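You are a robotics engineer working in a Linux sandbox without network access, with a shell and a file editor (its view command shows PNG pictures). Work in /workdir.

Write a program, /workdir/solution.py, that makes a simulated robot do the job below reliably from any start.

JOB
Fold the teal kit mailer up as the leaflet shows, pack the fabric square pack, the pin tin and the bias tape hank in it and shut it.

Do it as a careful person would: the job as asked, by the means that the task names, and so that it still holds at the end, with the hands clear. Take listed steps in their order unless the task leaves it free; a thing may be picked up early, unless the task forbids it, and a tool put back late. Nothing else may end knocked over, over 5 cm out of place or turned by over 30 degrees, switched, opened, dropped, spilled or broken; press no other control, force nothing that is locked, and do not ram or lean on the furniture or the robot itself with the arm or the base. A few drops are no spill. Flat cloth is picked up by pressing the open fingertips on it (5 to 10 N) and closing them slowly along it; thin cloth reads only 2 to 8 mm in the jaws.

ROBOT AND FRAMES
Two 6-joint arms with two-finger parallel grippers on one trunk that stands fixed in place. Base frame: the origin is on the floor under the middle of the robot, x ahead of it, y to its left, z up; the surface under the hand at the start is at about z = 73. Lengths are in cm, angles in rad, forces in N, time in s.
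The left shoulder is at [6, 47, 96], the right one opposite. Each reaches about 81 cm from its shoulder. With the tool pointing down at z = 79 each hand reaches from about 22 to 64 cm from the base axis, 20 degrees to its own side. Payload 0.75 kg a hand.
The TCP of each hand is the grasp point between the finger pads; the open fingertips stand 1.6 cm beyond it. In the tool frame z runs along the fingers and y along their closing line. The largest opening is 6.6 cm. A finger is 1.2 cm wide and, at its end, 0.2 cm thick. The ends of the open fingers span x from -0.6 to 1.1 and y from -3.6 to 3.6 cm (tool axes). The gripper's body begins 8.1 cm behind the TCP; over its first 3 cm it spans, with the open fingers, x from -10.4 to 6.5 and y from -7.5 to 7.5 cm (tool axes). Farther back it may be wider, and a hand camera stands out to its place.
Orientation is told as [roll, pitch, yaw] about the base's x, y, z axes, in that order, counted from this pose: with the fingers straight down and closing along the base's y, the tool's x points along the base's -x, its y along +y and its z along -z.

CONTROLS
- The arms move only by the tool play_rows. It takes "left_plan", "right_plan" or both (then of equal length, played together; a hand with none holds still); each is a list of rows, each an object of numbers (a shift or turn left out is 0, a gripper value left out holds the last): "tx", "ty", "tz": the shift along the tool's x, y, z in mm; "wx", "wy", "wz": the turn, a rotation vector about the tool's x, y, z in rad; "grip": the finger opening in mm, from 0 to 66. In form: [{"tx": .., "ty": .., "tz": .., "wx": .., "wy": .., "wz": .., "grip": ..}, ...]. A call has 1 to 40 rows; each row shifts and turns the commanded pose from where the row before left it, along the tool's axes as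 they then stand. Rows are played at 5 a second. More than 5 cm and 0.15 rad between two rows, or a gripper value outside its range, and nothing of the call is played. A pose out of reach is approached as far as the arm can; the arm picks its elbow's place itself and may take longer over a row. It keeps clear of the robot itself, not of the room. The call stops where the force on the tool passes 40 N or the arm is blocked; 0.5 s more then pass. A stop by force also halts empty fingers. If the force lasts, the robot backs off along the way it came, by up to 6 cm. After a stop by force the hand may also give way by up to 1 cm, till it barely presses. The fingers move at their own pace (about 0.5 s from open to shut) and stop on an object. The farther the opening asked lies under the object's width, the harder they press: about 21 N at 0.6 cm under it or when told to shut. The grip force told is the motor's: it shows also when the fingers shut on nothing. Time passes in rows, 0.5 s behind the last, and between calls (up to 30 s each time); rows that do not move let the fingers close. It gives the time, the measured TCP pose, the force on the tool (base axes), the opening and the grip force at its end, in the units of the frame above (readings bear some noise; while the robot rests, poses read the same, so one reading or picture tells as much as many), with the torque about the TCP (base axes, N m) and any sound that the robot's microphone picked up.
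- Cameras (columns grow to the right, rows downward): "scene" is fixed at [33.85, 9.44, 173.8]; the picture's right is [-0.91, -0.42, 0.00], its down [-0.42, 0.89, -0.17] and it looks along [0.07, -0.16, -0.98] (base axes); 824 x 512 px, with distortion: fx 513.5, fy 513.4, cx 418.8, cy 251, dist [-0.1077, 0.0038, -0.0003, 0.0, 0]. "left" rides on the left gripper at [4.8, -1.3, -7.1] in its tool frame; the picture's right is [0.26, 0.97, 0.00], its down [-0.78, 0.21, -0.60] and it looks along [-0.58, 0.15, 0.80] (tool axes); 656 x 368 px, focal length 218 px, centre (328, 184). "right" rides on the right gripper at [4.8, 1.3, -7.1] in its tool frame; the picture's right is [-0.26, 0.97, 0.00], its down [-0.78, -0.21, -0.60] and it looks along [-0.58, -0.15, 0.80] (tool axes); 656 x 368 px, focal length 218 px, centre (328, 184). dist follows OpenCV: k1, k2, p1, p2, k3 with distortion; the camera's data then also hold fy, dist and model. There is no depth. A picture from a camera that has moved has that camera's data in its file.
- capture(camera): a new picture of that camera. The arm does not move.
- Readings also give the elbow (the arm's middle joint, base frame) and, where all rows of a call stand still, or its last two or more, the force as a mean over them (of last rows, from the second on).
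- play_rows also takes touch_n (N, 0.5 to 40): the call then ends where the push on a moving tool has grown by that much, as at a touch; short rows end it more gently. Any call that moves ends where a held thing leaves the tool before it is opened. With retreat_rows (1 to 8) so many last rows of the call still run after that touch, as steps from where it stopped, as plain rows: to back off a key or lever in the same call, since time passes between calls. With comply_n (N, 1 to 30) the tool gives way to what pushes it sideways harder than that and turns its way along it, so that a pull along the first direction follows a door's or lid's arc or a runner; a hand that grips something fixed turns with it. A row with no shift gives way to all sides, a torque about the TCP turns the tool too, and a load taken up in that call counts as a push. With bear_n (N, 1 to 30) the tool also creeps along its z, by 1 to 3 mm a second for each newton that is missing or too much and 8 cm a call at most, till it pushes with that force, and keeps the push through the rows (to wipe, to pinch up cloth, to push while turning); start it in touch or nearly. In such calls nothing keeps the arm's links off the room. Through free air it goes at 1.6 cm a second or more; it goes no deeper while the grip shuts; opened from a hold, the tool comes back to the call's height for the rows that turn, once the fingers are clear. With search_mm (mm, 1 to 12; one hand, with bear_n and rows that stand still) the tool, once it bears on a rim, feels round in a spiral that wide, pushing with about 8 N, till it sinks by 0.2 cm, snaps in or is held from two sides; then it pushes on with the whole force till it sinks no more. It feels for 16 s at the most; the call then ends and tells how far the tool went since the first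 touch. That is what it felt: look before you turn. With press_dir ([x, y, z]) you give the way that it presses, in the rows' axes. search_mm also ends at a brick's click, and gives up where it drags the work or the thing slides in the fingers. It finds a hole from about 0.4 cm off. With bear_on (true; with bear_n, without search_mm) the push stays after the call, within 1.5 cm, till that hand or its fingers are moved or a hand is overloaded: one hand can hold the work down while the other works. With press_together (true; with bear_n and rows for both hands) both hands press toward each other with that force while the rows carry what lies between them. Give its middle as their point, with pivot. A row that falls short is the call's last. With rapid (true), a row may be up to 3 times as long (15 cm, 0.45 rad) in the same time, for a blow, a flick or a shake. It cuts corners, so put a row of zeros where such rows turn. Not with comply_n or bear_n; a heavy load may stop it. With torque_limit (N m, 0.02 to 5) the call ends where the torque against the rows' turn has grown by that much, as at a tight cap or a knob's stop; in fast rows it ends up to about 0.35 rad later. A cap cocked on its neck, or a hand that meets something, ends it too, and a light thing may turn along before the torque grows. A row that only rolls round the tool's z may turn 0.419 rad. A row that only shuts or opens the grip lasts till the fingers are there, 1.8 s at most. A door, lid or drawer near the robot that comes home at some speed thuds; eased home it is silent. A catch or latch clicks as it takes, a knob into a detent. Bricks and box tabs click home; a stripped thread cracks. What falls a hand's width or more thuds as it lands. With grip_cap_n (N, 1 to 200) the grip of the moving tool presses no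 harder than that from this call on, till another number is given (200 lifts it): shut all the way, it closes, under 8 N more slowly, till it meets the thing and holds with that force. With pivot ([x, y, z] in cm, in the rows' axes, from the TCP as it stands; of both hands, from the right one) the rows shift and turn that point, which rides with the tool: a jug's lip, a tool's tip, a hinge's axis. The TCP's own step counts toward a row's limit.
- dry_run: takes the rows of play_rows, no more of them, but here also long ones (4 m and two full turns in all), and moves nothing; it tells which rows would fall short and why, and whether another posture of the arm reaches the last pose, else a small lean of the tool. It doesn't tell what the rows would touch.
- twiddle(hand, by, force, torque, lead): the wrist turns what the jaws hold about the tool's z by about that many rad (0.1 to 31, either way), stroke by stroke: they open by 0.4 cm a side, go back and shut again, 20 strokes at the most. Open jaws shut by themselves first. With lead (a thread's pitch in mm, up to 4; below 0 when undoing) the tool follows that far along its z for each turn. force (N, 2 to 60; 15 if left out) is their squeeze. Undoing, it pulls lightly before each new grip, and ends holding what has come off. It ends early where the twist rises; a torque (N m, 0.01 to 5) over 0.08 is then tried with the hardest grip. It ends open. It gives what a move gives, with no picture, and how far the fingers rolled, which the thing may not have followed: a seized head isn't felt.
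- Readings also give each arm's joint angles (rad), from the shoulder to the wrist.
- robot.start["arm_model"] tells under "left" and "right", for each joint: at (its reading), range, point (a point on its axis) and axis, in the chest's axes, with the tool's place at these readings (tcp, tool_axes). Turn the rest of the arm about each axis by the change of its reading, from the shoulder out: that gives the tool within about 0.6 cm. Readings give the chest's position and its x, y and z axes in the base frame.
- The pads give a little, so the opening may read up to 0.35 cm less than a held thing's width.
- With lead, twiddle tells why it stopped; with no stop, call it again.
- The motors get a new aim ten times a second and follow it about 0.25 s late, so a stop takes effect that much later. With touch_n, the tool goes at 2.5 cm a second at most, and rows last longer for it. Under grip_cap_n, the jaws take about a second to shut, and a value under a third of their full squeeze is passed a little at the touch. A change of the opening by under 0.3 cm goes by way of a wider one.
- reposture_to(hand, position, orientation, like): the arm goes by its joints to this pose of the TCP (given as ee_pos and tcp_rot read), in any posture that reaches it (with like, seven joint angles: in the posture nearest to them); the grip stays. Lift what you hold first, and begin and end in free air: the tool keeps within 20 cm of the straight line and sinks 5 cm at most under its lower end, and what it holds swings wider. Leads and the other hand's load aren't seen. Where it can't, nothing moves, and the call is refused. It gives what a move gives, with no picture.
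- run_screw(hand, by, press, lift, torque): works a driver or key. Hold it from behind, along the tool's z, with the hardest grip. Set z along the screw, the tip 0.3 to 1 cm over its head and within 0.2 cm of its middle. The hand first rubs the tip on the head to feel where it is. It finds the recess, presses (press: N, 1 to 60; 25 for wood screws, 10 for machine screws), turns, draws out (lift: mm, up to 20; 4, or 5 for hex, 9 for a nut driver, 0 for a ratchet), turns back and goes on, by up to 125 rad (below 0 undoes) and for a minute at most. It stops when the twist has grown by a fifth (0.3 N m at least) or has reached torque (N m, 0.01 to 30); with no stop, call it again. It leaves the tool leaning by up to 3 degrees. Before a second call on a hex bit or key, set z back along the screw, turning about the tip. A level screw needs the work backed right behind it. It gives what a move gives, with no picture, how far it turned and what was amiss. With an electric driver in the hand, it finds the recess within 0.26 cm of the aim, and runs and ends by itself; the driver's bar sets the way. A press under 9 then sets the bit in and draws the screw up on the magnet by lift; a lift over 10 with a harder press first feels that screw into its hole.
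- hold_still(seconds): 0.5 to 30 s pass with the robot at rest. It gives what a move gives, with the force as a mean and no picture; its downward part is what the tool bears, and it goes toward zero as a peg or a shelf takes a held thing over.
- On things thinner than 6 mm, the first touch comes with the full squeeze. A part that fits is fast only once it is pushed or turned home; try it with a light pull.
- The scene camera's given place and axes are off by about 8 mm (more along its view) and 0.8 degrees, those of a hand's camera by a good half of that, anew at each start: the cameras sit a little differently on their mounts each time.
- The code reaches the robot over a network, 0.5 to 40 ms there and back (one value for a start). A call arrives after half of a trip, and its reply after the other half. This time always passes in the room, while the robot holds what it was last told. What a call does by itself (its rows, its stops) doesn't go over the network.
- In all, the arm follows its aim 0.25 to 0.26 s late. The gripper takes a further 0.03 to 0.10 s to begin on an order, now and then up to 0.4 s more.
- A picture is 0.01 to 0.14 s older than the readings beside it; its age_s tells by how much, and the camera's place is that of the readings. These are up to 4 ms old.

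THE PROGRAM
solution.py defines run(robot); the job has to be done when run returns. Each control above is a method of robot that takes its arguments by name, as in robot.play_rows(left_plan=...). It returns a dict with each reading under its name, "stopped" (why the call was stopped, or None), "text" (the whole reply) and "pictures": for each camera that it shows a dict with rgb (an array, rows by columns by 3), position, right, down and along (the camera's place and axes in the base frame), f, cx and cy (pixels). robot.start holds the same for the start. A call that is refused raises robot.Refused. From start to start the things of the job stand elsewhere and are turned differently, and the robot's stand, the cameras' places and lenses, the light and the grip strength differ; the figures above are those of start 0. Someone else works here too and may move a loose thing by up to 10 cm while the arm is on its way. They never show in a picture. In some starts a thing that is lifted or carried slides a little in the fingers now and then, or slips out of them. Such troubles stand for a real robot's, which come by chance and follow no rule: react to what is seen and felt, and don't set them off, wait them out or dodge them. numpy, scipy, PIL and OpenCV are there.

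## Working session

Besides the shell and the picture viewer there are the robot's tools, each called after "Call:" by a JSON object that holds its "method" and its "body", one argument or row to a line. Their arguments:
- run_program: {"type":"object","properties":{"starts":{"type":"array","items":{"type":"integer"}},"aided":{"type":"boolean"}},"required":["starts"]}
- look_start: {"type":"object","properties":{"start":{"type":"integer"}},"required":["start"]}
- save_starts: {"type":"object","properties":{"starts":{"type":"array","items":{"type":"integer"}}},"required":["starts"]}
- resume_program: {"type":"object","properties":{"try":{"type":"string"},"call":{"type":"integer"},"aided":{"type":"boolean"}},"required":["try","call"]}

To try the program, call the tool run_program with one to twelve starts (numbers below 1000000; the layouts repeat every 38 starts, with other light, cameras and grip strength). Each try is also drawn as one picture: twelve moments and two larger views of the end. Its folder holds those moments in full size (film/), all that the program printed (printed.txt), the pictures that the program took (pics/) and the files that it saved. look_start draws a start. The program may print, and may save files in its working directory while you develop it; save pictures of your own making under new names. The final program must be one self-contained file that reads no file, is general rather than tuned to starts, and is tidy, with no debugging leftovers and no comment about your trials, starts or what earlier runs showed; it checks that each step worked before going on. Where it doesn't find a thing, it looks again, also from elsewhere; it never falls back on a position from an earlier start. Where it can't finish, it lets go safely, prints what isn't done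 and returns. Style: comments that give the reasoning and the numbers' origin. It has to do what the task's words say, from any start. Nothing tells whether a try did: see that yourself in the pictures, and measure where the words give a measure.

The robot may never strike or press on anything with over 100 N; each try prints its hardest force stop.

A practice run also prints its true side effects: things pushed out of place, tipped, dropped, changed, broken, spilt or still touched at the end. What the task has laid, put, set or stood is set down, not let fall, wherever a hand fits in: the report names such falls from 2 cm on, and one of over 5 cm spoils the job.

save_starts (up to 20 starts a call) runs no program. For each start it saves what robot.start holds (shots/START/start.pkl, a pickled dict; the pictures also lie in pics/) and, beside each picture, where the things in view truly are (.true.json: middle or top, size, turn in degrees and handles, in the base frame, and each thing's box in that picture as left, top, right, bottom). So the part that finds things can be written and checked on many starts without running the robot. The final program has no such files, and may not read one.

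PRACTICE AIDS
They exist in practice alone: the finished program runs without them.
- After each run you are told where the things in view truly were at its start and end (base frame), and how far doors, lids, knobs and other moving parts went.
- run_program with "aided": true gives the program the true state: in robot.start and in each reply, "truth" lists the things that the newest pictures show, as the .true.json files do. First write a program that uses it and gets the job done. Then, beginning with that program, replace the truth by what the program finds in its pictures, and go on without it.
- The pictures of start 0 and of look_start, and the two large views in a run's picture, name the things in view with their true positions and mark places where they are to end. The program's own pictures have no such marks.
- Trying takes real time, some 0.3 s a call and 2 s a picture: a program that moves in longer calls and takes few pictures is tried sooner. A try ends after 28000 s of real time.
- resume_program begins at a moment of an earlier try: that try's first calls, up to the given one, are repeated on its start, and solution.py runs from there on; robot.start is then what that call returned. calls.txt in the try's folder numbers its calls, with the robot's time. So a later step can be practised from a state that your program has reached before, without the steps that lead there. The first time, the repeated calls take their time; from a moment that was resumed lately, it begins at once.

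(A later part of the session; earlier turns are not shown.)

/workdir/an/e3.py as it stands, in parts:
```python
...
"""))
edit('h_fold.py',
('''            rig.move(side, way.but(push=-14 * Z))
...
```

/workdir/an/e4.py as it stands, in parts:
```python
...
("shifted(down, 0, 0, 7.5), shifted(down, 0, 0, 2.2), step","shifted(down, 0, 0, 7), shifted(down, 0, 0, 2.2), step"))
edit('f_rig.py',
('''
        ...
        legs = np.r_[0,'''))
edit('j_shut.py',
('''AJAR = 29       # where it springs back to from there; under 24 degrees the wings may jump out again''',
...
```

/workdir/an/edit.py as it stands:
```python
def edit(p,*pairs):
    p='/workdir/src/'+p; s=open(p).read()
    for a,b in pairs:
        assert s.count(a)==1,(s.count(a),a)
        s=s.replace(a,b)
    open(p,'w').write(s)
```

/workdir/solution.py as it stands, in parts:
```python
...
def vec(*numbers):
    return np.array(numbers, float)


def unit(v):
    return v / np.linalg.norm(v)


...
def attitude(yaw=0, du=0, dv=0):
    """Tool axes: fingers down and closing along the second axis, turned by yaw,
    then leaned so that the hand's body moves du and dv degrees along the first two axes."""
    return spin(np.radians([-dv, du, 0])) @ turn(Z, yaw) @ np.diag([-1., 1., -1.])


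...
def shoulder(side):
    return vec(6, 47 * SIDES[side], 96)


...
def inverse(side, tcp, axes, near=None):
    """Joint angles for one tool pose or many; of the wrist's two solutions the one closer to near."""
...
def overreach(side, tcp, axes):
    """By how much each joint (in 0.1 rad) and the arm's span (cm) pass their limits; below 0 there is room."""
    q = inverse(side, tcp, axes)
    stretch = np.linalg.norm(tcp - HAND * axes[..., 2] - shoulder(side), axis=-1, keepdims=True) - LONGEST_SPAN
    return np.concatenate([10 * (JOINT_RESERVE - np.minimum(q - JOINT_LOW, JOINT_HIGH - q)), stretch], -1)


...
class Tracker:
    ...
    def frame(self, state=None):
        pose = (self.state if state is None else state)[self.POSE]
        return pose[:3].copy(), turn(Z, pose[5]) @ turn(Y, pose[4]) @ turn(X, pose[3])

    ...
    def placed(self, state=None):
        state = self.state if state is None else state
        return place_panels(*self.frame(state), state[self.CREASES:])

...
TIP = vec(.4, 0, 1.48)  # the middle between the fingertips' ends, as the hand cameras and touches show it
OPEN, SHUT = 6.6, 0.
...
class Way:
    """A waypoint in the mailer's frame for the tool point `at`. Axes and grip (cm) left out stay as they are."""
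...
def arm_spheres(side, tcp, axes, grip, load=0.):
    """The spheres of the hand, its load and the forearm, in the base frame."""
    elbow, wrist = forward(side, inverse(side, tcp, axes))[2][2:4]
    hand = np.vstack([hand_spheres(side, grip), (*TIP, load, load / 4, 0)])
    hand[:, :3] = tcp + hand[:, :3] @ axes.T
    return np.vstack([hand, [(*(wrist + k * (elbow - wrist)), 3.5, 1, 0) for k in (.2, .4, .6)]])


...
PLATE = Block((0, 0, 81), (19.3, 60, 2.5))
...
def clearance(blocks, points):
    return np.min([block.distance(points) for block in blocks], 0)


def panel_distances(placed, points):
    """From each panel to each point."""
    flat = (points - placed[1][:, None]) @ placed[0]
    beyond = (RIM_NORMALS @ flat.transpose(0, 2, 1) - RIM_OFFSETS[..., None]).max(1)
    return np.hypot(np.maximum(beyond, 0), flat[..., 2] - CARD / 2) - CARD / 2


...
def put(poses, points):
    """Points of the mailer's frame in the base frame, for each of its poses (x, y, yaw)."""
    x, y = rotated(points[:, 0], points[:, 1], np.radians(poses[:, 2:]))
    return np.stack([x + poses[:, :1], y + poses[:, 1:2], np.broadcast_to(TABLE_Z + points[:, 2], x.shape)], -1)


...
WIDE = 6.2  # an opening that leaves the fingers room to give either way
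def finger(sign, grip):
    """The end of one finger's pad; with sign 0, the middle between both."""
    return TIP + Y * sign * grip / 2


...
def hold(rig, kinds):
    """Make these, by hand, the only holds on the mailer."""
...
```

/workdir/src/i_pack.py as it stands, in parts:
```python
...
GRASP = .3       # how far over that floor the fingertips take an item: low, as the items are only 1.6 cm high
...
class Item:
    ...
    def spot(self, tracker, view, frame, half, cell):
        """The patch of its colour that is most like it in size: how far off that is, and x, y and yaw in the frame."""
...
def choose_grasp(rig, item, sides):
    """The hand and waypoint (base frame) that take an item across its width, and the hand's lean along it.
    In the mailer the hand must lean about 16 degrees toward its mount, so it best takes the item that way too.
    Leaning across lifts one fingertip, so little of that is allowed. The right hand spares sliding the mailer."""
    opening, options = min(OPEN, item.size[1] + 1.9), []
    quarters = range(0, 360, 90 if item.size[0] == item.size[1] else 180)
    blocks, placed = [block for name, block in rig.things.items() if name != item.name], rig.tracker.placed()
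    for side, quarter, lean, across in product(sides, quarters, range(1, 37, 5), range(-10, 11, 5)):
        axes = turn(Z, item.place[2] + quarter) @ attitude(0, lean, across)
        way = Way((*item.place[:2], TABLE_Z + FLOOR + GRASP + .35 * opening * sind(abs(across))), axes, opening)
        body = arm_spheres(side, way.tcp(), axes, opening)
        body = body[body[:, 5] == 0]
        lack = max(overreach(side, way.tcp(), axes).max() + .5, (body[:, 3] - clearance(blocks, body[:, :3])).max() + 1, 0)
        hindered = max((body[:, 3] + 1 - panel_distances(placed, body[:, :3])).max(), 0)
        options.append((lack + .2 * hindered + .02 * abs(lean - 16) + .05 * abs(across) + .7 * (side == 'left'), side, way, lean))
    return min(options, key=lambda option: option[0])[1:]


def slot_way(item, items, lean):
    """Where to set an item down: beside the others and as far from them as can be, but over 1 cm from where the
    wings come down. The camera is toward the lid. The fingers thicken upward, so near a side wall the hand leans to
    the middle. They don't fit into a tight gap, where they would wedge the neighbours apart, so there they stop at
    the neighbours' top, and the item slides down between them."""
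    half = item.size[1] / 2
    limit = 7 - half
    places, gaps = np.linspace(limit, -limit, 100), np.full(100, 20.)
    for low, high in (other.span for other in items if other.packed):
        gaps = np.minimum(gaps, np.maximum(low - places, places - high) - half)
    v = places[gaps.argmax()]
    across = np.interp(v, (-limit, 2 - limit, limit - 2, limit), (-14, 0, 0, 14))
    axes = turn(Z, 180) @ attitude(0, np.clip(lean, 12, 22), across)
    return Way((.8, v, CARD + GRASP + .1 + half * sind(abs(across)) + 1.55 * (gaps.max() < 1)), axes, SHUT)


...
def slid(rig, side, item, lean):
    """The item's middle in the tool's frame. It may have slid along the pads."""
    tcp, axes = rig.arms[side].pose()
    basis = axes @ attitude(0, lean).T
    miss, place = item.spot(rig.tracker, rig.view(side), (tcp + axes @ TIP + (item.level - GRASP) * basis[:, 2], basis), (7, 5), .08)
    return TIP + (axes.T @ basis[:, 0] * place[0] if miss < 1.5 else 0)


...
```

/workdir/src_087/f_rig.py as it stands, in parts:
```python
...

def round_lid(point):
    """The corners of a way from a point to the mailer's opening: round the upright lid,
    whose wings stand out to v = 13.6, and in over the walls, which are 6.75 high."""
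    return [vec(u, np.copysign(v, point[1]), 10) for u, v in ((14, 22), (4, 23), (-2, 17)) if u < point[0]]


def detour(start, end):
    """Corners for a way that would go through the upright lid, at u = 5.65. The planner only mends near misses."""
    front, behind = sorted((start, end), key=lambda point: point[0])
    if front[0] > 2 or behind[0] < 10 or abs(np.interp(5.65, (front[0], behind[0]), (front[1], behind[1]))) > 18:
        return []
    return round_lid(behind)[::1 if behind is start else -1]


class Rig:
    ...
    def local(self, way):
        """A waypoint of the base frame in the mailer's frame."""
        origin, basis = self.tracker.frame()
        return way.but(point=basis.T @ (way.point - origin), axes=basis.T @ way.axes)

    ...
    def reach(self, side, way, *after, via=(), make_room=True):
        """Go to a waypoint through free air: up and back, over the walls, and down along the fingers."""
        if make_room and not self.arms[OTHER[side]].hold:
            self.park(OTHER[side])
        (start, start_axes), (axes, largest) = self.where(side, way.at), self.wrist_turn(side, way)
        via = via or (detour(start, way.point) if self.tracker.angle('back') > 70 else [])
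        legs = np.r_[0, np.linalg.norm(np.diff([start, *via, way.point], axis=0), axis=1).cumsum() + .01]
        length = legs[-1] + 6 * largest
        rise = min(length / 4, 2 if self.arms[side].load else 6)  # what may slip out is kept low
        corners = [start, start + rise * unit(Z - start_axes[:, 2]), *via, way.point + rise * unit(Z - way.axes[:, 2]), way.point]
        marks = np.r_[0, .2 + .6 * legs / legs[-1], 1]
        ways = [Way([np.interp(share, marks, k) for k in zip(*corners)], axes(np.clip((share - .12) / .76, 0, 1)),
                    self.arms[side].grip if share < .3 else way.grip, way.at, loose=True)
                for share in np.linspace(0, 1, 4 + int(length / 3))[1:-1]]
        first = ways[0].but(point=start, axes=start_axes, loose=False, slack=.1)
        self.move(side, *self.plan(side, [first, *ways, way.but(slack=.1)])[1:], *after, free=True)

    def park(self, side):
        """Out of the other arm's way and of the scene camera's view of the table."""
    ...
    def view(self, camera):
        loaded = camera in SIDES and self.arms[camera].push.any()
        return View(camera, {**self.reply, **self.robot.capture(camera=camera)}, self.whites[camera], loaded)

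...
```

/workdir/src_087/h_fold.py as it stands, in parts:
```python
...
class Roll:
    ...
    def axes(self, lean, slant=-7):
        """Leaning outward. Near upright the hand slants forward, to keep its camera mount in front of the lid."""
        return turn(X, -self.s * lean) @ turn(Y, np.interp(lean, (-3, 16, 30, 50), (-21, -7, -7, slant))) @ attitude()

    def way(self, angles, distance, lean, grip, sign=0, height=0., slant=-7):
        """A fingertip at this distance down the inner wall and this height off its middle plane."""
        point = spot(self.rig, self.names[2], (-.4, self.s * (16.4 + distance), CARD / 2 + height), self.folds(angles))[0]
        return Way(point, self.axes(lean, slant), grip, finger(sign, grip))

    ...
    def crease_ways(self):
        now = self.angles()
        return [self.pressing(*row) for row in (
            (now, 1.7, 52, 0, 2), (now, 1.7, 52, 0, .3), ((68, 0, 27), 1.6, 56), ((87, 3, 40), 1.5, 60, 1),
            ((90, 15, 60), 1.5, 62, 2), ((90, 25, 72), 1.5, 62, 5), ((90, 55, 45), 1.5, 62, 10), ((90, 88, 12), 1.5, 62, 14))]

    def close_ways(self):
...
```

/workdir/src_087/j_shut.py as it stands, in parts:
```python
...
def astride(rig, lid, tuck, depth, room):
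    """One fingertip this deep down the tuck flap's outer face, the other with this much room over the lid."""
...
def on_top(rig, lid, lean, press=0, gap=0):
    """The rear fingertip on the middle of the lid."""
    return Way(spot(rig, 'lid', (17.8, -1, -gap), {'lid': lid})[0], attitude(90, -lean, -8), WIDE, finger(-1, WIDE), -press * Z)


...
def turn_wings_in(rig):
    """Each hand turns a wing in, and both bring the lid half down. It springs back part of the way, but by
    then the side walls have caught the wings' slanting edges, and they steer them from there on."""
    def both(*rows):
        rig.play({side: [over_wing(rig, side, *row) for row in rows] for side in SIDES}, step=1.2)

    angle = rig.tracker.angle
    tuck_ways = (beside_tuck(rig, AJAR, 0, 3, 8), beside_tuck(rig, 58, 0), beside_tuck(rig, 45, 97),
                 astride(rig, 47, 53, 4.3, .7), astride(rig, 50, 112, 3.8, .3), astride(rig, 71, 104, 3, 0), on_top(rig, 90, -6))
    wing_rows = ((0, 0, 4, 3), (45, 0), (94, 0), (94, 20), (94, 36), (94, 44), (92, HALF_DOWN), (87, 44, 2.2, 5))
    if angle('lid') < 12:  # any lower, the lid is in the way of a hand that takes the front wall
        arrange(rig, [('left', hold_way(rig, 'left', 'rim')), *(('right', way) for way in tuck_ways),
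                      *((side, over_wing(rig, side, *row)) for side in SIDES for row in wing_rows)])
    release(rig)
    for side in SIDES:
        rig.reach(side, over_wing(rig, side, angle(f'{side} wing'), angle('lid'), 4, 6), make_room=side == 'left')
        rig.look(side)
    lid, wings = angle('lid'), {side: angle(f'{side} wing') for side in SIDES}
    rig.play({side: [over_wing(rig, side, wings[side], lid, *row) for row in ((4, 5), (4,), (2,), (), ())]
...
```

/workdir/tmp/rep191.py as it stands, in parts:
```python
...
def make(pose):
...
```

```bash
cd /workdir; for v in 084 085; do echo == $v; grep -n "def slot_way" -A17 src_$v/i_pack.py; done; echo; grep -n "def slot_way" -A17 runs/086_start163/solution.py; grep -n "PT<\|FSP<\|BTH<" runs/085_start182/log.txt runs/085_start189/log.txt runs/085_start161/log.txt runs/086_start163/log.txt | cut -c12-190
```

```text
== 084
98:def slot_way(item, items, lean):
99-    """Where to set an item down, and how far to the right of that to lower it, clear of its neighbour.
100-    The items go side by side from the left, a finger's thickness apart, and leave 1 cm along the walls for the
101-    wings. The camera is toward the lid. Near a side wall the hand leans to the middle, as the fingers thicken."""
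102-    half = item.size[1] / 2
103-    limit = 7.1 - half
104-    places = np.arange(limit, -limit - .05, -.1)
105-    costs = -.1 * places
106-    for low, high in (other.span for other in items if other.packed):
107-        costs += np.maximum(np.minimum(places - low, high - places) + half + .5, 0)
108-    v = places[costs.argmin()]
109-    across = np.interp(v, (-limit, 2 - limit, limit - 2, limit), (-14, 0, 0, 14))
110-    axes = turn(Z, 180) @ attitude(0, np.clip(lean, 12, 22), across)
111-    return Way((.8, v, CARD + GRASP + .1 + half * sind(abs(across))), axes, SHUT), np.clip(v + limit + .3, 0, .9)
112-
113-
114-def pick(rig, side, item, way, lean):
115-    """Take an item, aiming by the hand's own camera. Returns the grasp that was used and its lean."""
== 085
100:def slot_way(item, items, lean):
101-    """Where to set an item down: beside the others and as far from them as can be, but over 1 cm from where the
102-    wings come down. The camera is toward the lid. The fingers thicken upward, so near a side wall the hand leans to
103-    the middle, and in a tight gap it stays 0.4 cm higher."""
104-    half = item.size[1] / 2
105-    limit = 7 - half
106-    places, gaps = np.linspace(limit, -limit, 100), np.full(100, 20.)
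107-    for low, high in (other.span for other in items if other.packed):
108-        gaps = np.minimum(gaps, np.maximum(low - places, places - high) - half)
109-    v = places[gaps.argmax()]
110-    across = np.interp(v, (-limit, 2 - limit, limit - 2, limit), (-14, 0, 0, 14))
111-    axes = turn(Z, 180) @ attitude(0, np.clip(lean, 12, 22), across)
112-    return Way((.8, v, CARD + GRASP + .1 + half * sind(abs(across)) + .4 * (gaps.max() < 1)), axes, SHUT)
113-
114-
115-def pick(rig, side, item, way, lean):
116-    """Take an item, aiming by the hand's own camera. Returns the grasp that was used and its lean."""
117-    for _ in range(4):

1644:def slot_way(item, items, lean):
1645-    """Where to set an item down: beside the others and as far from them as can be, but over 1 cm from where the
1646-    wings come down. The camera is toward the lid. The fingers thicken upward, so near a side wall the hand leans to
1647-    the middle. They don't fit into a tight gap, where they would wedge the neighbours apart, so there they stop at
1648-    the neighbours' top, and the item slides down its last 1.3 cm."""
1649-    half = item.size[1] / 2
1650-    limit = 7 - half
1651-    places, gaps = np.linspace(limit, -limit, 100), np.full(100, 20.)
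1652-    for low, high in (other.span for other in items if other.packed):
1653-        gaps = np.minimum(gaps, np.maximum(low - places, places - high) - half)
1654-    v = places[gaps.argmax()]
1655-    across = np.interp(v, (-limit, 2 - limit, limit - 2, limit), (-14, 0, 0, 14))
1656-    axes = turn(Z, 180) @ attitude(0, np.clip(lean, 12, 22), across)
1657-    return Way((.8, v, CARD + GRASP + .1 + half * sind(abs(across)) + 1.2 * (gaps.max() < 1)), axes, SHUT)
1658-
1659-
1660-def pick(rig, side, item, way, lean):
1661-    """Take an item, aiming by the hand's own camera. Returns the grasp that was used and its lean."""
art182/log.txt:3:1 park:973 l -5.0,58.0,23.0 e 0.0,0.0,-0.0 F 0,-2,4 g6.59 |32.0,-27.4,-22.0,0.0,0.0| FSP<37.6,3.1,74.2,-91.0,0.0> PT<45.4,2.0,74.2,-100.0,0.0> BTH<52.9,2.1,74.2,-
art182/log.txt:336:341 carry:1162 r -5.2,6.9,3.6 e 0.4,-0.2,0.1 F 0,1,5 g0.19 |33.8,-13.2,1.0,0.1,0.0| FSP<37.8,3.7,74.2,-92.0,0.0> PT<45.5,2.5,74.2,-101.0,0.0> 
art182/log.txt:392:399 pack:1706 r -8.4,22.0,6.8 e 0.0,0.0,0.1 F -0,5,-7 g5.03 FSP<37.8,3.7,80.3,-93.0,0.0> 
art182/log.txt:393:400 pack:1708 r -0.1,4.3,10.2 e -0.1,-0.2,-0.1 F -1,3,4 g5.03 FSP<36.4,-15.9,83.8,-117.0,14.0> 
art182/log.txt:395:404 pack:1712 r 0.9,4.4,3.5 e 0.1,-0.1,0.0 F 0,3,4 g5.03 FSP<37.6,-16.4,77.1,-119.0,14.0> 
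art182/log.txt:396:405 set_down:1678 r 0.9,4.4,2.4 e 0.1,-0.1,0.0 F 0,0,4 g5.03 FSP<37.5,-16.4,75.9,-119.0,14.0> 
art182/log.txt:397:406 set_down:1678 r 0.9,4.3,1.8 e 0.1,-0.2,0.1 F -1,-2,5 g5.03 FSP<37.5,-16.5,75.4,-118.0,13.0> 
art182/log.txt:398:407 set_down:1678 r 0.8,4.3,1.3 e 0.0,-0.1,-0.0 F -1,-0,4 g5.03 FSP<37.4,-16.5,74.7,-119.0,13.0> 
art182/log.txt:399:408 pack:1723 r 0.1,3.3,10.3 e -0.1,-0.1,0.0 F 0,1,-6 g5.71 |34.5,-19.6,-31.0,0.0,0.0| FSP<37.6,-16.3,74.1,-119.0,0.0> 
art182/log.txt:407:415 carry:1162 r -3.2,-4.8,3.5 e -0.4,0.1,-0.1 F -1,-0,-2 g0.19 |35.7,-22.4,-30.0,0.1,0.0| FSP<38.7,-19.1,74.2,-119.0,0.0> 
art182/log.txt:414:424 pick:1657 r -3.9,26.9,0.7 e 0.2,0.3,0.1 F 2,5,2 g3.90 PT<45.9,2.7,74.2,-101.0,1.0> 
art182/log.txt:415:425 pack:1706 r -4.0,26.7,6.7 e 0.0,0.1,0.1 F 1,3,-5 g3.90 PT<45.6,2.6,80.2,-101.0,0.0> 
art182/log.txt:416:427 pack:1708 r -0.1,-5.1,10.1 e -0.1,-0.1,-0.1 F -1,2,4 g3.90 PT<33.1,-26.7,83.6,148.0,13.0> 
art182/log.txt:418:431 pack:1712 r 0.7,-5.1,3.4 e -0.1,-0.1,-0.0 F 0,3,3 g3.90 PT<34.0,-27.4,76.8,148.0,14.0> 
art182/log.txt:419:432 set_down:1678 r 0.7,-5.2,2.1 e -0.1,-0.2,-0.1 F -1,-4,3 g3.90 PT<33.9,-27.4,75.5,148.0,14.0> 
art182/log.txt:420:433 set_down:1678 r 0.7,-5.2,1.4 e -0.1,-0.2,-0.2 F -2,-7,2 g3.90 PT<34.0,-27.4,74.9,148.0,14.0> 
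art182/log.txt:421:434 set_down:1678 r 0.8,-5.0,1.1 e -0.0,-0.0,-0.1 F -3,-4,6 g3.90 PT<34.1,-27.3,74.5,148.0,13.0> 
art182/log.txt:422:435 pack:1723 r 0.2,-3.7,10.2 e -0.1,0.0,-0.0 F 2,-2,-7 g4.60 PT<34.0,-27.5,74.1,149.0,0.0> 
art182/log.txt:430:442 carry:1162 r -5.2,-4.2,3.6 e -0.3,0.1,0.0 F -1,-2,-2 g0.17 |35.5,-23.7,-29.0,0.1,0.0| FSP<38.5,-20.3,74.2,-117.0,0.0> PT<34.0,-28.8,74.1,150.0,0.0> 
art182/log.txt:436:450 pick:1656 r 2.7,31.6,1.3 e 0.1,0.1,0.3 F -6,-22,5 g5.69 BTH<53.1,2.5,74.2,-93.0,0.0> 
art182/log.txt:438:452 pack:1706 r 2.7,31.7,7.3 e 0.1,0.1,0.3 F 1,-1,-6 g3.84 BTH<52.8,2.6,80.2,-94.0,0.0> 
art182/log.txt:439:454 pack:1708 r -0.1,-0.7,9.9 e -0.1,-0.0,-0.2 F 1,2,6 g3.84 BTH<34.9,-24.2,82.8,153.0,11.0> 
art182/log.txt:441:458 pack:1712 r 0.7,-0.7,3.3 e -0.1,-0.1,0.0 F -0,2,3 g3.84 BTH<35.5,-24.5,76.3,154.0,11.0> 
art182/log.txt:442:459 set_down:1678 r 0.8,-0.6,2.1 e -0.0,0.0,0.0 F -1,0,4 g3.84 BTH<35.6,-24.5,75.1,154.0,11.0> 
art182/log.txt:443:460 set_down:1678 r 0.8,-0.7,1.7 e 0.0,-0.0,0.2 F -3,-5,8 g3.84 BTH<35.6,-24.6,74.6,154.0,10.0> 
art182/log.txt:445:462 pack:1723 r -0.0,-0.5,10.1 e -0.0,0.0,-0.0 F 0,-1,-6 g4.52 |35.6,-23.2,-28.0,0.0,0.0| FSP<38.9,-19.4,74.1,-117.0,0.0> PT<33.8,-29.4,74.1,153.0,0.0> BTH<35.8
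art182/log.txt:452:467 carry:1162 r -8.7,4.1,3.6 e 0.4,-0.2,0.0 F -1,-1,8 g0.20 |35.9,-13.5,-8.0,0.1,0.0| FSP<37.6,-8.9,74.2,-97.0,0.0> PT<36.2,-20.0,74.1,173.0,0.0> BTH<36.4,-14.
art182/log.txt:455:471 carry:1162 r -5.9,-0.6,3.5 e 0.3,-0.3,-0.0 F -1,-3,9 g0.21 |35.9,-11.2,-7.0,0.0,0.0| FSP<37.4,-6.5,74.1,-96.0,0.0> PT<36.3,-17.7,74.1,174.0,0.0> BTH<36.4,-1
art182/log.txt:458:475 carry:1162 r -5.9,-3.9,3.6 e -0.1,0.0,0.0 F -3,-3,-3 g0.21 |35.4,-12.2,-5.0,0.1,0.0| FSP<36.9,-7.5,74.2,-95.0,0.0> PT<36.0,-18.6,74.1,175.0,0.0> BTH<35.9,-1
art182/log.txt:469:486 turn_wings_in:1811 l 2.0,8.1,13.2 e -0.1,-0.0,-0.2 F -12,14,-1 g0.35 |35.4,-11.8,-5.0,0.1,0.0| FSP<36.8,-7.1,74.2,-94.0,0.0> PT<35.9,-18.2,74.1,176.0,0.0> B
art182/log.txt:492:502 press_on:1097 l -2.0,8.6,7.7 e 0.0,-0.1,-0.1 F -7,7,4 g0.00 |35.5,-12.4,-5.0,0.0,0.0| FSP<36.8,-7.6,74.1,-94.0,0.0> PT<35.9,-18.8,74.1,176.0,0.0> BTH<35.9,-
art189/log.txt:3:1 park:973 l -5.3,57.9,22.9 e -0.3,-0.1,-0.1 F 0,-0,3 g6.59 |27.7,-20.2,13.0,0.0,0.0| FSP<31.6,7.6,74.2,-31.0,0.0> PT<36.4,13.7,74.2,-40.0,0.0> BTH<40.1,20.2,74.2
art189/log.txt:377:382 pack:1706 r -8.0,21.7,6.6 e 0.0,0.2,-0.1 F -0,0,-6 g5.00 FSP<31.6,7.5,80.1,-31.0,0.0> 
art189/log.txt:378:383 pack:1708 r 0.1,4.1,10.3 e 0.1,-0.4,-0.1 F 1,1,3 g5.00 FSP<39.4,-10.2,83.9,-89.0,14.0> 
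art189/log.txt:380:387 pack:1712 r 0.7,4.4,3.6 e -0.1,-0.1,0.1 F 1,3,2 g5.00 FSP<40.1,-10.0,77.1,-89.0,14.0> 
art189/log.txt:381:388 set_down:1678 r 0.7,4.1,2.1 e -0.1,-0.3,-0.2 F -3,-4,4 g5.00 FSP<40.0,-10.2,75.6,-89.0,14.0> 
art189/log.txt:382:389 set_down:1678 r 0.7,4.1,1.4 e -0.1,-0.4,-0.3 F -5,-7,5 g5.00 FSP<40.0,-10.2,75.0,-90.0,13.0> 
art189/log.txt:384:391 pack:1723 r 0.0,3.6,10.2 e 0.0,0.2,-0.1 F 0,2,-5 g5.71 FSP<40.2,-9.7,74.1,-89.0,0.0> 
art189/log.txt:391:397 pinch_wall:1106 r -5.6,-2.9,3.6 e 0.0,0.1,-0.0 F 1,1,8 g0.19 |40.3,-14.2,0.0,0.1,0.0| FSP<40.9,-9.7,74.2,-87.0,0.0> RI=99 
art189/log.txt:392:398 carry:1162 r -7.4,9.8,3.6 e 0.0,-0.2,0.0 F -1,1,9 g0.19 |39.3,-5.5,-37.0,0.0,0.0| FSP<42.5,-2.3,74.1,-124.0,0.0> 
art189/log.txt:400:409 pick:1657 l -13.8,13.5,0.6 e 0.3,-0.0,-0.0 F -7,0,5 g3.88 BTH<39.8,19.6,74.2,-32.0,0.0> 
art189/log.txt:401:410 pack:1706 l -14.1,13.6,6.4 e 0.0,0.2,-0.3 F 0,-1,-7 g3.88 PT<36.3,13.8,80.0,-40.0,0.0> 
art189/log.txt:402:411 pack:1708 l -0.0,-5.3,10.2 e -0.0,-0.3,-0.0 F -15,5,2 g3.88 PT<36.1,-9.6,83.8,-40.0,14.0> 
art189/log.txt:404:415 pack:1712 l 0.6,-4.7,3.2 e -0.2,0.3,-0.2 F 1,-2,2 g3.88 PT<37.1,-9.7,76.9,-39.0,14.0> 
art189/log.txt:405:416 set_down:1678 l 0.9,-4.8,2.1 e 0.1,0.2,-0.1 F -3,1,3 g3.88 PT<37.2,-9.9,75.7,-39.0,14.0> 
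art189/log.txt:406:417 set_down:1678 l 0.8,-4.9,1.3 e -0.0,0.1,-0.3 F -15,6,4 g3.88 PT<37.1,-9.9,75.0,-40.0,14.0> 
art189/log.txt:407:418 set_down:1678 l 0.7,-4.8,0.9 e -0.1,0.2,-0.3 F 10,-3,6 g3.88 PT<37.1,-9.8,74.6,-40.0,14.0> 
art189/log.txt:408:419 pack:1723 l 0.0,-3.7,10.3 e 0.0,0.0,0.1 F 1,-1,-6 g4.60 |39.1,-5.5,-36.0,0.0,0.0| PT<36.8,-10.1,74.1,-38.0,0.0> 
art189/log.txt:417:430 pack:1706 l -13.7,20.9,6.8 e 0.2,0.1,0.2 F 3,-1,-4 g3.68 BTH<39.9,19.6,80.4,-32.0,0.0> 
art189/log.txt:418:431 pack:1708 l -0.6,-0.2,9.2 e -0.6,0.3,-0.9 F -15,6,1 g3.68 BTH<38.5,-5.2,82.8,-35.0,2.0> 
art189/log.txt:420:435 pack:1712 l 1.1,-0.6,3.9 e 0.3,-0.2,0.6 F -0,0,4 g3.68 BTH<39.7,-6.6,77.4,-36.0,0.0> 
art189/log.txt:421:436 set_down:1678 l 0.8,-0.4,1.8 e -0.0,0.1,-0.3 F -8,4,4 g3.68 BTH<39.6,-6.2,75.3,-36.0,1.0> 
art189/log.txt:422:437 set_down:1678 l 0.9,-0.4,1.3 e 0.1,0.1,-0.2 F -16,7,3 g3.68 BTH<39.6,-6.3,74.8,-36.0,1.0> 
art189/log.txt:424:439 pack:1723 l 0.1,-0.7,10.5 e 0.1,-0.4,0.4 F 1,-1,-6 g4.42 |39.4,-5.2,-35.0,0.0,0.0| FSP<42.9,-1.6,74.1,-124.0,0.0> PT<36.5,-10.7,74.1,-35.0,0.0> BTH<39.8,-6.
art189/log.txt:431:445 pinch_wall:1106 r -5.8,-2.7,3.7 e -0.1,0.3,0.1 F -1,7,9 g0.21 |40.0,-5.5,-35.0,0.0,0.0| FSP<43.4,-1.8,74.1,-124.0,0.0> PT<37.0,-11.0,74.1,-34.0,0.0> BTH<40.
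art189/log.txt:432:446 carry:1162 r -1.7,-3.4,3.7 e 0.1,0.2,0.1 F 0,-13,10 g0.20 |42.7,-5.5,-8.0,0.0,0.0| FSP<44.0,-0.7,74.1,-96.0,0.0> PT<42.5,-11.7,74.1,-7.0,0.0> BTH<43.4,-6.3,
art189/log.txt:435:450 carry:1162 r -5.2,-5.2,3.7 e -0.1,0.3,0.1 F -1,-2,-3 g0.19 |42.3,-6.6,4.0,0.1,0.0| FSP<42.7,-1.6,74.2,-84.0,0.0> PT<43.5,-12.7,74.1,5.0,0.0> BTH<43.2,-7.2,7
art189/log.txt:455:468 turn_wings_in:1815 l -0.6,8.1,11.3 e -0.0,0.0,0.0 F 2,-4,2 g0.41 PT<43.6,-12.8,74.4,5.0,2.0> L=23 
art189/log.txt:463:473 turn_wings_in:1817 l -0.7,9.2,11.1 e 0.1,-0.1,0.2 F -0,1,-5 g2.15 |40.6,-7.1,-8.0,0.0,0.0| FSP<41.8,-2.2,74.1,-97.0,0.0> PT<41.3,-13.0,74.1,-13.0,0.0> BTH<4
art189/log.txt:483:492 let_go:1149 l -2.0,13.8,9.8 e 0.1,0.1,-0.1 F 8,-4,-6 g0.00 |40.4,-6.8,-8.0,0.1,0.0| FSP<41.6,-1.8,74.2,-97.0,0.0> PT<41.1,-12.7,74.1,-13.0,0.0> BTH<41.6,-7.
art189/log.txt:496:507 turn_wings_in:1807 l -0.8,8.7,10.7 e 0.2,0.1,0.1 F 4,-6,-0 g0.31 |40.8,-6.7,-8.0,0.1,1.0| FSP<42.0,-1.8,74.2,-97.0,1.0> PT<41.5,-12.7,74.1,-13.0,1.0> RW=87 
art189/log.txt:504:512 turn_wings_in:1817 l -0.7,9.2,11.2 e 0.0,-0.0,0.3 F 1,-3,-4 g2.23 |40.9,-6.7,-8.0,0.0,0.0| BTH<42.0,-7.3,74.1,-8.0,0.0> RW=87 LW=86 L=33 
art189/log.txt:513:520 press_on:1097 l -2.1,8.5,7.9 e -0.1,-0.3,0.2 F -9,5,4 g0.00 |40.8,-7.2,-7.0,0.0,0.0| FSP<41.9,-2.2,74.1,-96.0,0.0> PT<41.5,-13.1,74.1,-13.0,0.0> BTH<41.9,-7
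art161/log.txt:3:1 park:973 l -5.1,58.0,22.9 e -0.1,0.0,-0.1 F -0,-1,4 g6.58 |26.6,-24.0,17.0,0.0,0.0| FSP<41.9,13.4,74.2,-139.0,0.0> PT<46.3,7.0,74.2,-148.0,0.0> BTH<51.4,1.4,74.
art161/log.txt:385:392 pick:1656 r -2.8,26.8,1.0 e -0.0,0.1,0.3 F -6,-20,7 g6.61 FSP<42.2,13.7,74.2,-140.0,0.0> 
art161/log.txt:386:393 pick:1657 r -2.6,26.8,0.9 e 0.2,0.1,0.3 F -4,-18,6 g5.02 PT<46.3,7.5,74.2,-149.0,0.0> BTH<51.3,1.9,74.2,-141.0,0.0> 
art161/log.txt:387:394 pack:1706 r -2.7,26.5,6.4 e 0.1,-0.1,-0.3 F 3,13,-6 g5.02 FSP<42.3,13.5,79.8,-140.0,1.0> 
art161/log.txt:388:395 pack:1708 r -0.0,4.4,10.4 e -0.0,-0.0,0.1 F -4,-9,2 g5.02 FSP<39.6,-8.9,83.7,171.0,19.0> 
art161/log.txt:390:399 pack:1712 r 0.7,4.5,3.4 e -0.1,0.1,-0.1 F -1,1,4 g5.02 FSP<39.8,-9.1,76.7,171.0,19.0> 
art161/log.txt:391:400 set_down:1678 r 0.8,4.4,2.3 e -0.0,-0.0,0.0 F -2,-2,4 g5.02 FSP<39.9,-9.2,75.6,171.0,19.0> 
art161/log.txt:393:402 set_down:1678 r 1.0,4.7,1.9 e 0.2,0.3,0.6 F -2,-2,13 g5.02 |38.2,-12.9,-14.0,0.0,0.0| FSP<40.1,-9.0,75.2,171.0,18.0> 
art161/log.txt:394:403 pack:1723 r -0.4,3.4,10.5 e -0.1,0.1,0.1 F -2,-1,-6 g5.70 |38.2,-12.7,-14.0,0.0,0.0| FSP<39.9,-8.8,74.1,170.0,0.0> 
art161/log.txt:402:410 carry:1162 r -6.2,-7.7,3.6 e -0.1,0.1,-0.0 F 1,2,-4 g0.17 |36.6,-17.1,-14.0,0.1,0.0| FSP<38.3,-13.1,74.2,171.0,0.0> 
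art161/log.txt:405:414 carry:1162 r -5.3,-4.6,3.6 e -0.1,0.2,0.0 F 1,2,-3 g0.17 |36.6,-18.8,-14.0,0.1,0.0| FSP<38.3,-14.8,74.2,171.0,0.0> 
art161/log.txt:411:422 pick:1656 r 2.9,28.0,1.1 e 0.1,0.1,0.3 F -9,-20,5 g5.90 BTH<51.5,2.2,74.2,-140.0,0.0> 
art161/log.txt:412:423 pick:1657 r 3.0,28.2,1.1 e 0.2,0.2,0.3 F -5,-12,4 g3.99 PT<46.7,7.7,74.2,-147.0,0.0> 
art161/log.txt:413:424 pack:1706 r 2.9,28.0,7.0 e 0.2,0.0,0.2 F -0,1,-6 g3.99 PT<46.7,7.5,80.0,-147.0,0.0> 
art161/log.txt:414:425 pack:1708 r -0.2,-5.0,10.0 e -0.2,0.0,-0.2 F -0,2,3 g3.99 PT<35.4,-23.5,83.2,162.0,19.0> 
art161/log.txt:416:429 pack:1712 r 0.8,-5.1,3.3 e -0.0,-0.1,-0.1 F -0,1,3 g3.99 PT<36.3,-23.9,76.4,162.0,19.0> 
art161/log.txt:417:430 set_down:1678 r 0.8,-5.3,2.2 e -0.0,-0.3,-0.0 F -4,-6,4 g3.99 PT<36.3,-24.1,75.2,162.0,19.0> 
art161/log.txt:418:431 set_down:1678 r 1.0,-5.0,1.8 e 0.2,0.0,0.2 F -3,-6,5 g3.99 PT<36.6,-23.8,74.9,162.0,19.0> 
art161/log.txt:419:432 set_down:1678 r 1.0,-5.0,1.5 e 0.2,0.0,0.3 F -5,-8,9 g3.93 PT<36.6,-23.8,74.6,162.0,15.0> 
art161/log.txt:420:433 pack:1723 r 0.2,-3.8,10.3 e 0.0,-0.0,0.1 F 0,-2,-6 g4.73 PT<36.5,-24.1,74.1,162.0,0.0> 
art161/log.txt:428:440 carry:1162 r -4.8,-7.2,3.5 e -0.1,0.2,-0.0 F 1,1,-3 g0.21 |36.4,-23.2,-14.0,0.1,0.0| FSP<38.1,-19.2,74.2,170.0,0.0> PT<36.4,-28.4,74.1,162.0,0.0> 
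art161/log.txt:436:450 pack:1706 r 8.5,28.5,6.9 e 0.2,0.1,0.2 F -1,-1,-5 g3.71 BTH<51.7,2.3,80.1,-140.0,0.0> 
art161/log.txt:437:451 pack:1708 r -0.2,-0.7,10.0 e -0.2,-0.0,-0.1 F -0,2,3 g3.71 BTH<36.1,-23.8,83.3,165.0,4.0> 
art161/log.txt:439:455 pack:1712 r 0.8,-0.7,3.3 e -0.0,-0.1,0.0 F 1,3,3 g3.71 BTH<37.3,-24.2,76.6,165.0,4.0> 
art161/log.txt:440:456 set_down:1678 r 0.9,-0.7,2.1 e 0.1,-0.1,-0.0 F -0,-0,4 g3.71 BTH<37.4,-24.1,75.4,165.0,4.0> 
art161/log.txt:441:457 set_down:1678 r 0.8,-0.7,1.7 e 0.0,0.0,0.2 F -4,-7,9 g3.71 BTH<37.3,-24.1,75.0,165.0,4.0> 
art161/log.txt:442:458 set_down:1678 r 1.1,-0.5,1.6 e 0.3,0.2,0.5 F -2,-2,15 g3.72 |36.6,-23.0,-14.0,0.0,0.0| BTH<37.6,-23.9,74.9,165.0,4.0> 
art161/log.txt:443:459 pack:1723 r 0.1,-0.4,10.0 e -0.1,0.1,-0.1 F -1,-1,-6 g4.40 FSP<38.5,-18.3,74.1,171.0,0.0> PT<36.6,-29.0,74.1,166.0,0.0> BTH<37.5,-23.9,74.1,165.0,0.0> 
art161/log.txt:450:464 carry:1162 r -8.3,9.2,3.6 e 0.2,-0.1,0.0 F 0,0,10 g0.22 |37.0,-9.9,-8.0,0.1,0.0| FSP<38.2,-5.1,74.2,178.0,0.0> PT<37.5,-16.0,74.1,173.0,0.0> BTH<37.9,-10.8,
art161/log.txt:459:474 turn_wings_in:1807 l 5.6,11.5,13.2 e -0.2,-0.1,-0.3 F -10,8,-0 g0.20 |36.8,-10.0,-7.0,0.1,0.0| FSP<37.9,-5.1,74.2,179.0,0.0> 
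art161/log.txt:463:476 turn_wings_in:1815 l 1.1,8.2,12.8 e -0.1,0.1,-0.1 F 11,-14,-2 g0.37 |36.7,-9.9,-7.0,0.1,0.0| BTH<37.5,-10.7,74.1,173.0,0.0> L=9 
art161/log.txt:475:483 turn_wings_in:1817 l -0.7,9.2,10.9 e -0.0,-0.1,0.0 F -0,-0,-6 g2.22 |36.5,-9.5,-2.0,0.0,0.0| FSP<36.8,-4.4,74.1,-176.0,0.0> PT<37.2,-15.5,74.1,178.0,0.0> BT
art161/log.txt:484:491 press_on:1097 l -2.0,8.8,7.9 e 0.0,0.0,0.1 F -7,6,3 g0.01 |36.5,-9.8,-2.0,0.0,0.0| PT<37.3,-15.8,74.1,179.0,0.0> BTH<37.2,-10.5,74.1,178.0,0.0> 
art161/log.txt:485:492 press_on:1098 l -2.0,8.7,6.6 e 0.0,-0.0,-0.3 F 3,-1,22 g0.01 FSP<36.8,-4.8,74.1,-175.0,0.0> LT=84 LI=95 
art163/log.txt:3:427 park:988 l -31.4,40.4,22.9 e -0.1,-0.1,-0.1 F -1,2,3 g6.61 |35.0,-7.3,-29.0,0.0,0.0| FSP<37.6,-4.0,74.1,-119.0,0.0> PT<33.4,-12.1,74.1,-32.0,0.0> BTH<56.8,13.
art163/log.txt:7:433 pick:1673 l 9.1,28.5,0.6 e 0.2,-0.0,-0.1 F -17,1,4 g3.70 BTH<57.1,13.2,74.2,-83.0,0.0> 
art163/log.txt:8:434 pack:1720 l 9.0,28.6,6.7 e 0.1,0.1,0.0 F 2,-0,-6 g3.70 BTH<56.9,13.3,80.2,-83.0,0.0> 
art163/log.txt:9:436 pack:1722 l -0.0,-0.6,10.6 e -0.0,0.1,-0.3 F -2,1,2 g3.70 BTH<34.8,-7.8,84.1,-29.0,0.0> F=90 
art163/log.txt:11:440 pack:1726 l 0.7,-0.7,4.1 e -0.1,0.0,0.0 F 3,-2,3 g3.70 BTH<35.3,-8.3,77.7,-29.0,1.0> 
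art163/log.txt:12:441 set_down:1694 l 0.7,-0.5,2.4 e -0.1,0.3,-0.5 F -16,11,4 g3.70 BTH<35.4,-8.1,75.9,-29.0,1.0> 
art163/log.txt:13:442 set_down:1694 l 0.7,-0.5,2.0 e -0.1,0.2,-0.3 F -13,9,3 g3.70 BTH<35.4,-8.1,75.4,-29.0,1.0> 
art163/log.txt:14:443 set_down:1694 l 0.7,-0.7,1.6 e -0.1,0.1,-0.3 F -8,6,5 g3.70 BTH<35.4,-8.3,75.0,-29.0,1.0> 
art163/log.txt:15:444 pack:1737 l 0.0,-0.8,11.0 e 0.0,-0.2,0.1 F 1,-0,-6 g4.37 FSP<38.1,-3.2,74.1,-117.0,0.0> PT<33.1,-12.8,74.1,-30.0,0.0> BTH<35.4,-8.3,74.1,-29.0,0.0> 
art163/log.txt:23:451 carry:1177 r -2.7,-4.4,3.5 e -0.1,-0.1,-0.1 F 1,7,-3 g0.17 |36.5,-7.7,-7.0,0.1,0.0| FSP<37.7,-2.7,74.2,-94.0,0.0> PT<36.8,-13.4,74.1,-7.0,0.0> BTH<37.2,-8.4,
art163/log.txt:32:461 turn_wings_in:1821 l 5.9,11.6,13.3 e -0.2,-0.0,-0.2 F -15,12,1 g0.15 |36.2,-7.5,-7.0,0.1,0.0| FSP<37.3,-2.5,74.2,-94.0,0.0> PT<36.4,-13.2,74.1,-7.0,0.0> BTH<
art163/log.txt:36:463 turn_wings_in:1829 l 1.2,8.0,13.0 e -0.2,-0.1,-0.0 F 11,-14,-3 g0.35 |36.2,-7.8,-5.0,0.1,1.0| PT<36.4,-13.5,74.2,-6.0,1.0> L=8 
art163/log.txt:38:464 turn_wings_in:1829 l 0.2,8.0,12.2 e -0.3,-0.1,-0.1 F 9,-14,-4 g0.36 |36.4,-7.8,-5.0,0.1,1.0| PT<36.7,-13.6,74.2,-6.0,1.0> L=16 
art163/log.txt:40:465 turn_wings_in:1829 l -0.7,7.9,11.5 e -0.4,-0.2,0.0 F 6,-12,-3 g0.39 |36.6,-7.8,-5.0,0.2,2.0| BTH<37.1,-8.5,74.2,-5.0,2.0> L=23 
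art163/log.txt:42:466 turn_wings_in:1829 l -1.2,8.0,10.5 e -0.2,-0.2,0.1 F 1,-4,3 g0.37 FSP<37.6,-2.8,74.3,-93.0,1.0> L=32 
art163/log.txt:48:470 turn_wings_in:1831 l -1.5,9.0,9.2 e 0.1,-0.1,-0.0 F -0,-1,-6 g2.14 |34.5,-8.0,-19.0,0.0,0.0| FSP<36.7,-3.2,74.1,-106.0,0.0> PT<33.8,-13.1,74.1,-29.0,0.0> BTH
art163/log.txt:57:478 press_on:1112 l -2.1,8.7,7.9 e -0.1,-0.0,0.1 F -9,4,4 g0.00 |34.3,-8.4,-19.0,0.1,0.0| FSP<36.4,-3.6,74.2,-105.0,0.0> PT<33.6,-13.5,74.1,-29.0,0.0> BTH<35.2,-
```

```bash
cd /workdir/an; python - <<'E'
from edit import edit
edit('f_rig.py',
('''def round_lid(point):
    """The corners of a way from a point to the mailer's opening: round the upright lid,
    whose wings stand out to v = 13.6, and in over the walls, which are 6.75 high."""
    return [vec(u, np.copysign(v, point[1]), 10) for u, v in ((14, 22), (4, 23), (-2, 17)) if u < point[0]]
''','''def round_lid(point, height=10):
    """The corners of a way from a point to the mailer's opening: round the upright lid,
    whose wings stand out to v = 13.6, and in over the walls, which are 6.75 high."""
    return [vec(u, np.copysign(v, point[1]), height) for u, v in ((14, 22), (4, 23), (-2, 17)) if u < point[0]]
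'''),
('''    return round_lid(behind)[::1 if behind is start else -1]
''','''    return round_lid(behind, np.clip(max(start[2], end[2]), 10, 19))[::1 if behind is start else -1]
'''),
('''        legs = np.r_[0, np.linalg.norm(np.diff([start, *via, way.point], axis=0), axis=1).cumsum() + .01]
''','''        # The robot's plate reaches to x = 19.3 and is 10.5 cm higher than the table, so corners near it go over it.
        via = [vec(*corner[:2], max(corner[2], 17)) if put(self.tracker.pose()[None], corner[None])[0, 0, 0] < 23
               else corner for corner in via]
        legs = np.r_[0, np.linalg.norm(np.diff([start, *via, way.point], axis=0), axis=1).cumsum() + .01]
'''),
('''        corners = [start, start + rise * unit(Z - start_axes[:, 2]), *via, way.point + rise * unit(Z - way.axes[:, 2]), way.point]
''','''        corners = [start, start + rise * unit(Z - start_axes[:, 2]), *via,
                   way.point + rise * unit(Z - way.axes[:, 2]), way.point]
'''))
edit('i_pack.py',
('''    limit = 7 - half
''','''    limit = 6.8 - half  # the wings pass at v = 7.9, and an item let go from a leaning hand flops 0.4 cm outward
'''),
('''1.55 * (gaps.max() < 1))''','''1.55 * (gaps.max() < 1.2))'''),
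('''    """Where to set an item down: beside the others and as far from them as can be, but over 1 cm from where the
    wings come down. The camera is toward the lid. The fingers thicken upward, so near a side wall the hand leans to
    the middle. They don't fit into a tight gap, where they would wedge the neighbours apart, so there they stop at
    the neighbours' top, and the item slides down between them."""
''','''    """Where to set an item down: beside the others and as far from them as can be, but clear of where the wings
    come down. The camera is toward the lid. The fingers thicken upward, so near a side wall the hand leans to the
    middle. In a gap of under 1.2 cm they would wedge the neighbours apart, so there they stop at the neighbours'
    top, and the item slides down between them."""
'''),
('''        options.append((lack + .2 * hindered + .02 * abs(lean - 16) + .05 * abs(across) + .7 * (side == 'left'), side, way, lean))
''','''        cost = lack + .2 * hindered + .02 * abs(lean - 16) + .05 * abs(across) + .7 * (side == 'left')
        options.append((cost, side, way, lean))
'''),
('''    miss, place = item.spot(rig.tracker, rig.view(side), (tcp + axes @ TIP + (item.level - GRASP) * basis[:, 2], basis), (7, 5), .08)
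''','''    top = tcp + axes @ TIP + (item.level - GRASP) * basis[:, 2]
    miss, place = item.spot(rig.tracker, rig.view(side), (top, basis), (7, 5), .08)
'''))
edit('j_shut.py',
('''    return Way(spot(rig, 'lid', (17.8, -1, -gap), {'lid': lid})[0], attitude(90, -lean, -8), WIDE, finger(-1, WIDE), -press * Z)
''','''    point = spot(rig, 'lid', (17.8, -1, -gap), {'lid': lid})[0]
    return Way(point, attitude(90, -lean, -8), WIDE, finger(-1, WIDE), -press * Z)
'''),
('''                 astride(rig, 47, 53, 4.3, .7), astride(rig, 50, 112, 3.8, .3), astride(rig, 71, 104, 3, 0), on_top(rig, 90, -6))
''','''                 astride(rig, 47, 53, 4.3, .7), astride(rig, 50, 112, 3.8, .3), astride(rig, 71, 104, 3, 0),
                 on_top(rig, 90, -6))
'''))
edit('h_fold.py',('''((90, 25, 72), 1.5, 62, 5), ((90, 55, 45), 1.5, 62, 10), ''','''((90, 25, 72), 1.5, 62, 5),
            ((90, 55, 45), 1.5, 62, 10), '''))
E
cd /workdir; grep -n -B3 -A3 "(90, 55, 45)" src/h_fold.py; python build.py final; awk 'length>125{print FNR": "$0}' solution.py
cat > tmp/rep2.py <<'E'
import sys; sys.path.insert(0,'/workdir/tmp')
from rep191 import *
def summ(rig,side,*ways,**kw):
    o,b=rig.tracker.frame(); r=[]
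    for w in ways:
        tcp,ax=o+b@w.tcp(),b@w.axes; sp=arm_spheres(side,tcp,ax,w.grip)
        r.append((-overreach(side,tcp,ax).max(),(clearance([PLATE],sp[:,:3])-sp[:,3]).min(),(panel_distances(rig.tracker.placed(),sp[:,:3])-sp[:,3]).min(),np.linalg.norm((tcp-shoulder(side))[:2])))
    print('  ',side,len(ways),'reach/plate/card/shoulder',np.min(r,0))
    a=rig.arms[side]; a.read=a.goal=inverse(side,tcp,ax); raise Stop
for pose in [(31.9,-9.5,-46),(35,-7,-29),(28,-12,-38),(39,-5,-37),(27,-20,-30),(35,-22,-54),(30,-10,0)]:
    print(pose); rig=make(pose); rig.move=partial(summ,rig)
    for f in (lambda:hold(rig,{'right':'handle'}),lambda:rig.park('right'),lambda:rig.reach('left',rig.local(Way((55,13,80),attitude(),OPEN))),lambda:rig.park('left')):
        try: f()
        except Stop: pass
E
python tmp/rep2.py
```

```text
238-        return [self.pressing(*row) for row in (
239-            (now, 1.7, 52, 0, 2), (now, 1.7, 52, 0, .3), ((68, 0, 27), 1.6, 56), ((87, 3, 40), 1.5, 60, 1),
240-            ((90, 15, 60), 1.5, 62, 2), ((90, 25, 72), 1.5, 62, 5),
241:            ((90, 55, 45), 1.5, 62, 10), ((90, 88, 12), 1.5, 62, 14))]
242-
243-    def close_ways(self):
244-        outer = min(self.angles()[0] + 6, 70)
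(31.9, -9.5, -46)
   right 18 reach/plate/card/shoulder [ 4.5  2.8  2.5 22.3]
   right 18 reach/plate/card/shoulder [ 4.9  2.8  4.1 22.4]
   left 18 reach/plate/card/shoulder [-2.  15.1 12.  22.4]
   left 18 reach/plate/card/shoulder [-0.  15.2 12.1 22.8]
(35, -7, -29)
   right 16 reach/plate/card/shoulder [ 4.7  5.2  2.5 22.3]
   right 16 reach/plate/card/shoulder [ 5.2  5.1  4.1 22.7]
   left 18 reach/plate/card/shoulder [-2.  15.1  6.3 22.4]
   left 18 reach/plate/card/shoulder [-0.  15.2  6.3 22.8]
(28, -12, -38)
   right 17 reach/plate/card/shoulder [ 3.6 -0.5  2.5 18.6]
   right 18 reach/plate/card/shoulder [ 4.1  0.4  4.1 18.6]
   left 18 reach/plate/card/shoulder [-2.  15.1 15.3 22.4]
   left 18 reach/plate/card/shoulder [-0.  15.2 15.3 22.8]
(39, -5, -37)
   right 17 reach/plate/card/shoulder [ 5.2  8.8  2.5 22.3]
   right 17 reach/plate/card/shoulder [ 5.5  8.6  3.7 22.7]
   left 18 reach/plate/card/shoulder [-2.  15.1  3.2 22.4]
   left 18 reach/plate/card/shoulder [-0.  15.2  4.  22.8]
(27, -20, -30)
   right 15 reach/plate/card/shoulder [ 2.4 -1.2  2.5 14.7]
   right 16 reach/plate/card/shoulder [ 3.1  0.6  4.1 14.3]
   left 18 reach/plate/card/shoulder [-2.  15.1 21.5 22.4]
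   left 18 reach/plate/card/shoulder [-0.  15.2 21.5 22.8]
(35, -22, -54)
   right 16 reach/plate/card/shoulder [ 3.1  5.8  2.5 15.6]
   right 16 reach/plate/card/shoulder [ 3.7  6.   4.1 15.7]
   left 18 reach/plate/card/shoulder [-2.  15.1 22.1 22.4]
   left 18 reach/plate/card/shoulder [-0.1 15.2 22.1 22.8]
(30, -10, 0)
   right 15 reach/plate/card/shoulder [ 3.7  2.   2.5 22.4]
   right 15 reach/plate/card/shoulder [ 4.3  1.6  4.1 22.7]
   left 18 reach/plate/card/shoulder [-2.  15.1 13.9 22.4]
   left 18 reach/plate/card/shoulder [-0.  15.2 14.  22.8]
```

```bash
cd /workdir; for d in runs/085_*; do grep -n -B3 -m1 -E '\|[-0-9.]+,[-0-9.]+,[-0-9.]+,[-0-9.]+,[2-9][0-9]\.[0-9]\|' $d/log.txt | cut -c1-200 | sed "s|^|${d: -3} |"; done
```

```text
153 385-393 carry:1165 LOOK s(0.57,0.00) r(0.95,0.00) ok 40.8,-24.0,43.0 err 0.6,0.4,0.0 
153 386-394 arrange:1203 r -5.9,-3.1,3.6 e 0.1,0.2,-0.0 F -1,-0,6 g0.16 
153 387-395 let_go:1149 r -5.9,-4.0,9.6 e 0.1,0.1,0.1 F -2,1,-6 g3.97 
153 388:396 pick:1647 r 21.3,15.7,6.4 e 0.1,-0.2,-0.0 F 2,2,3 g6.56 |43.5,-20.4,42.0,5.6,81.0| LW=2 L=1 
```

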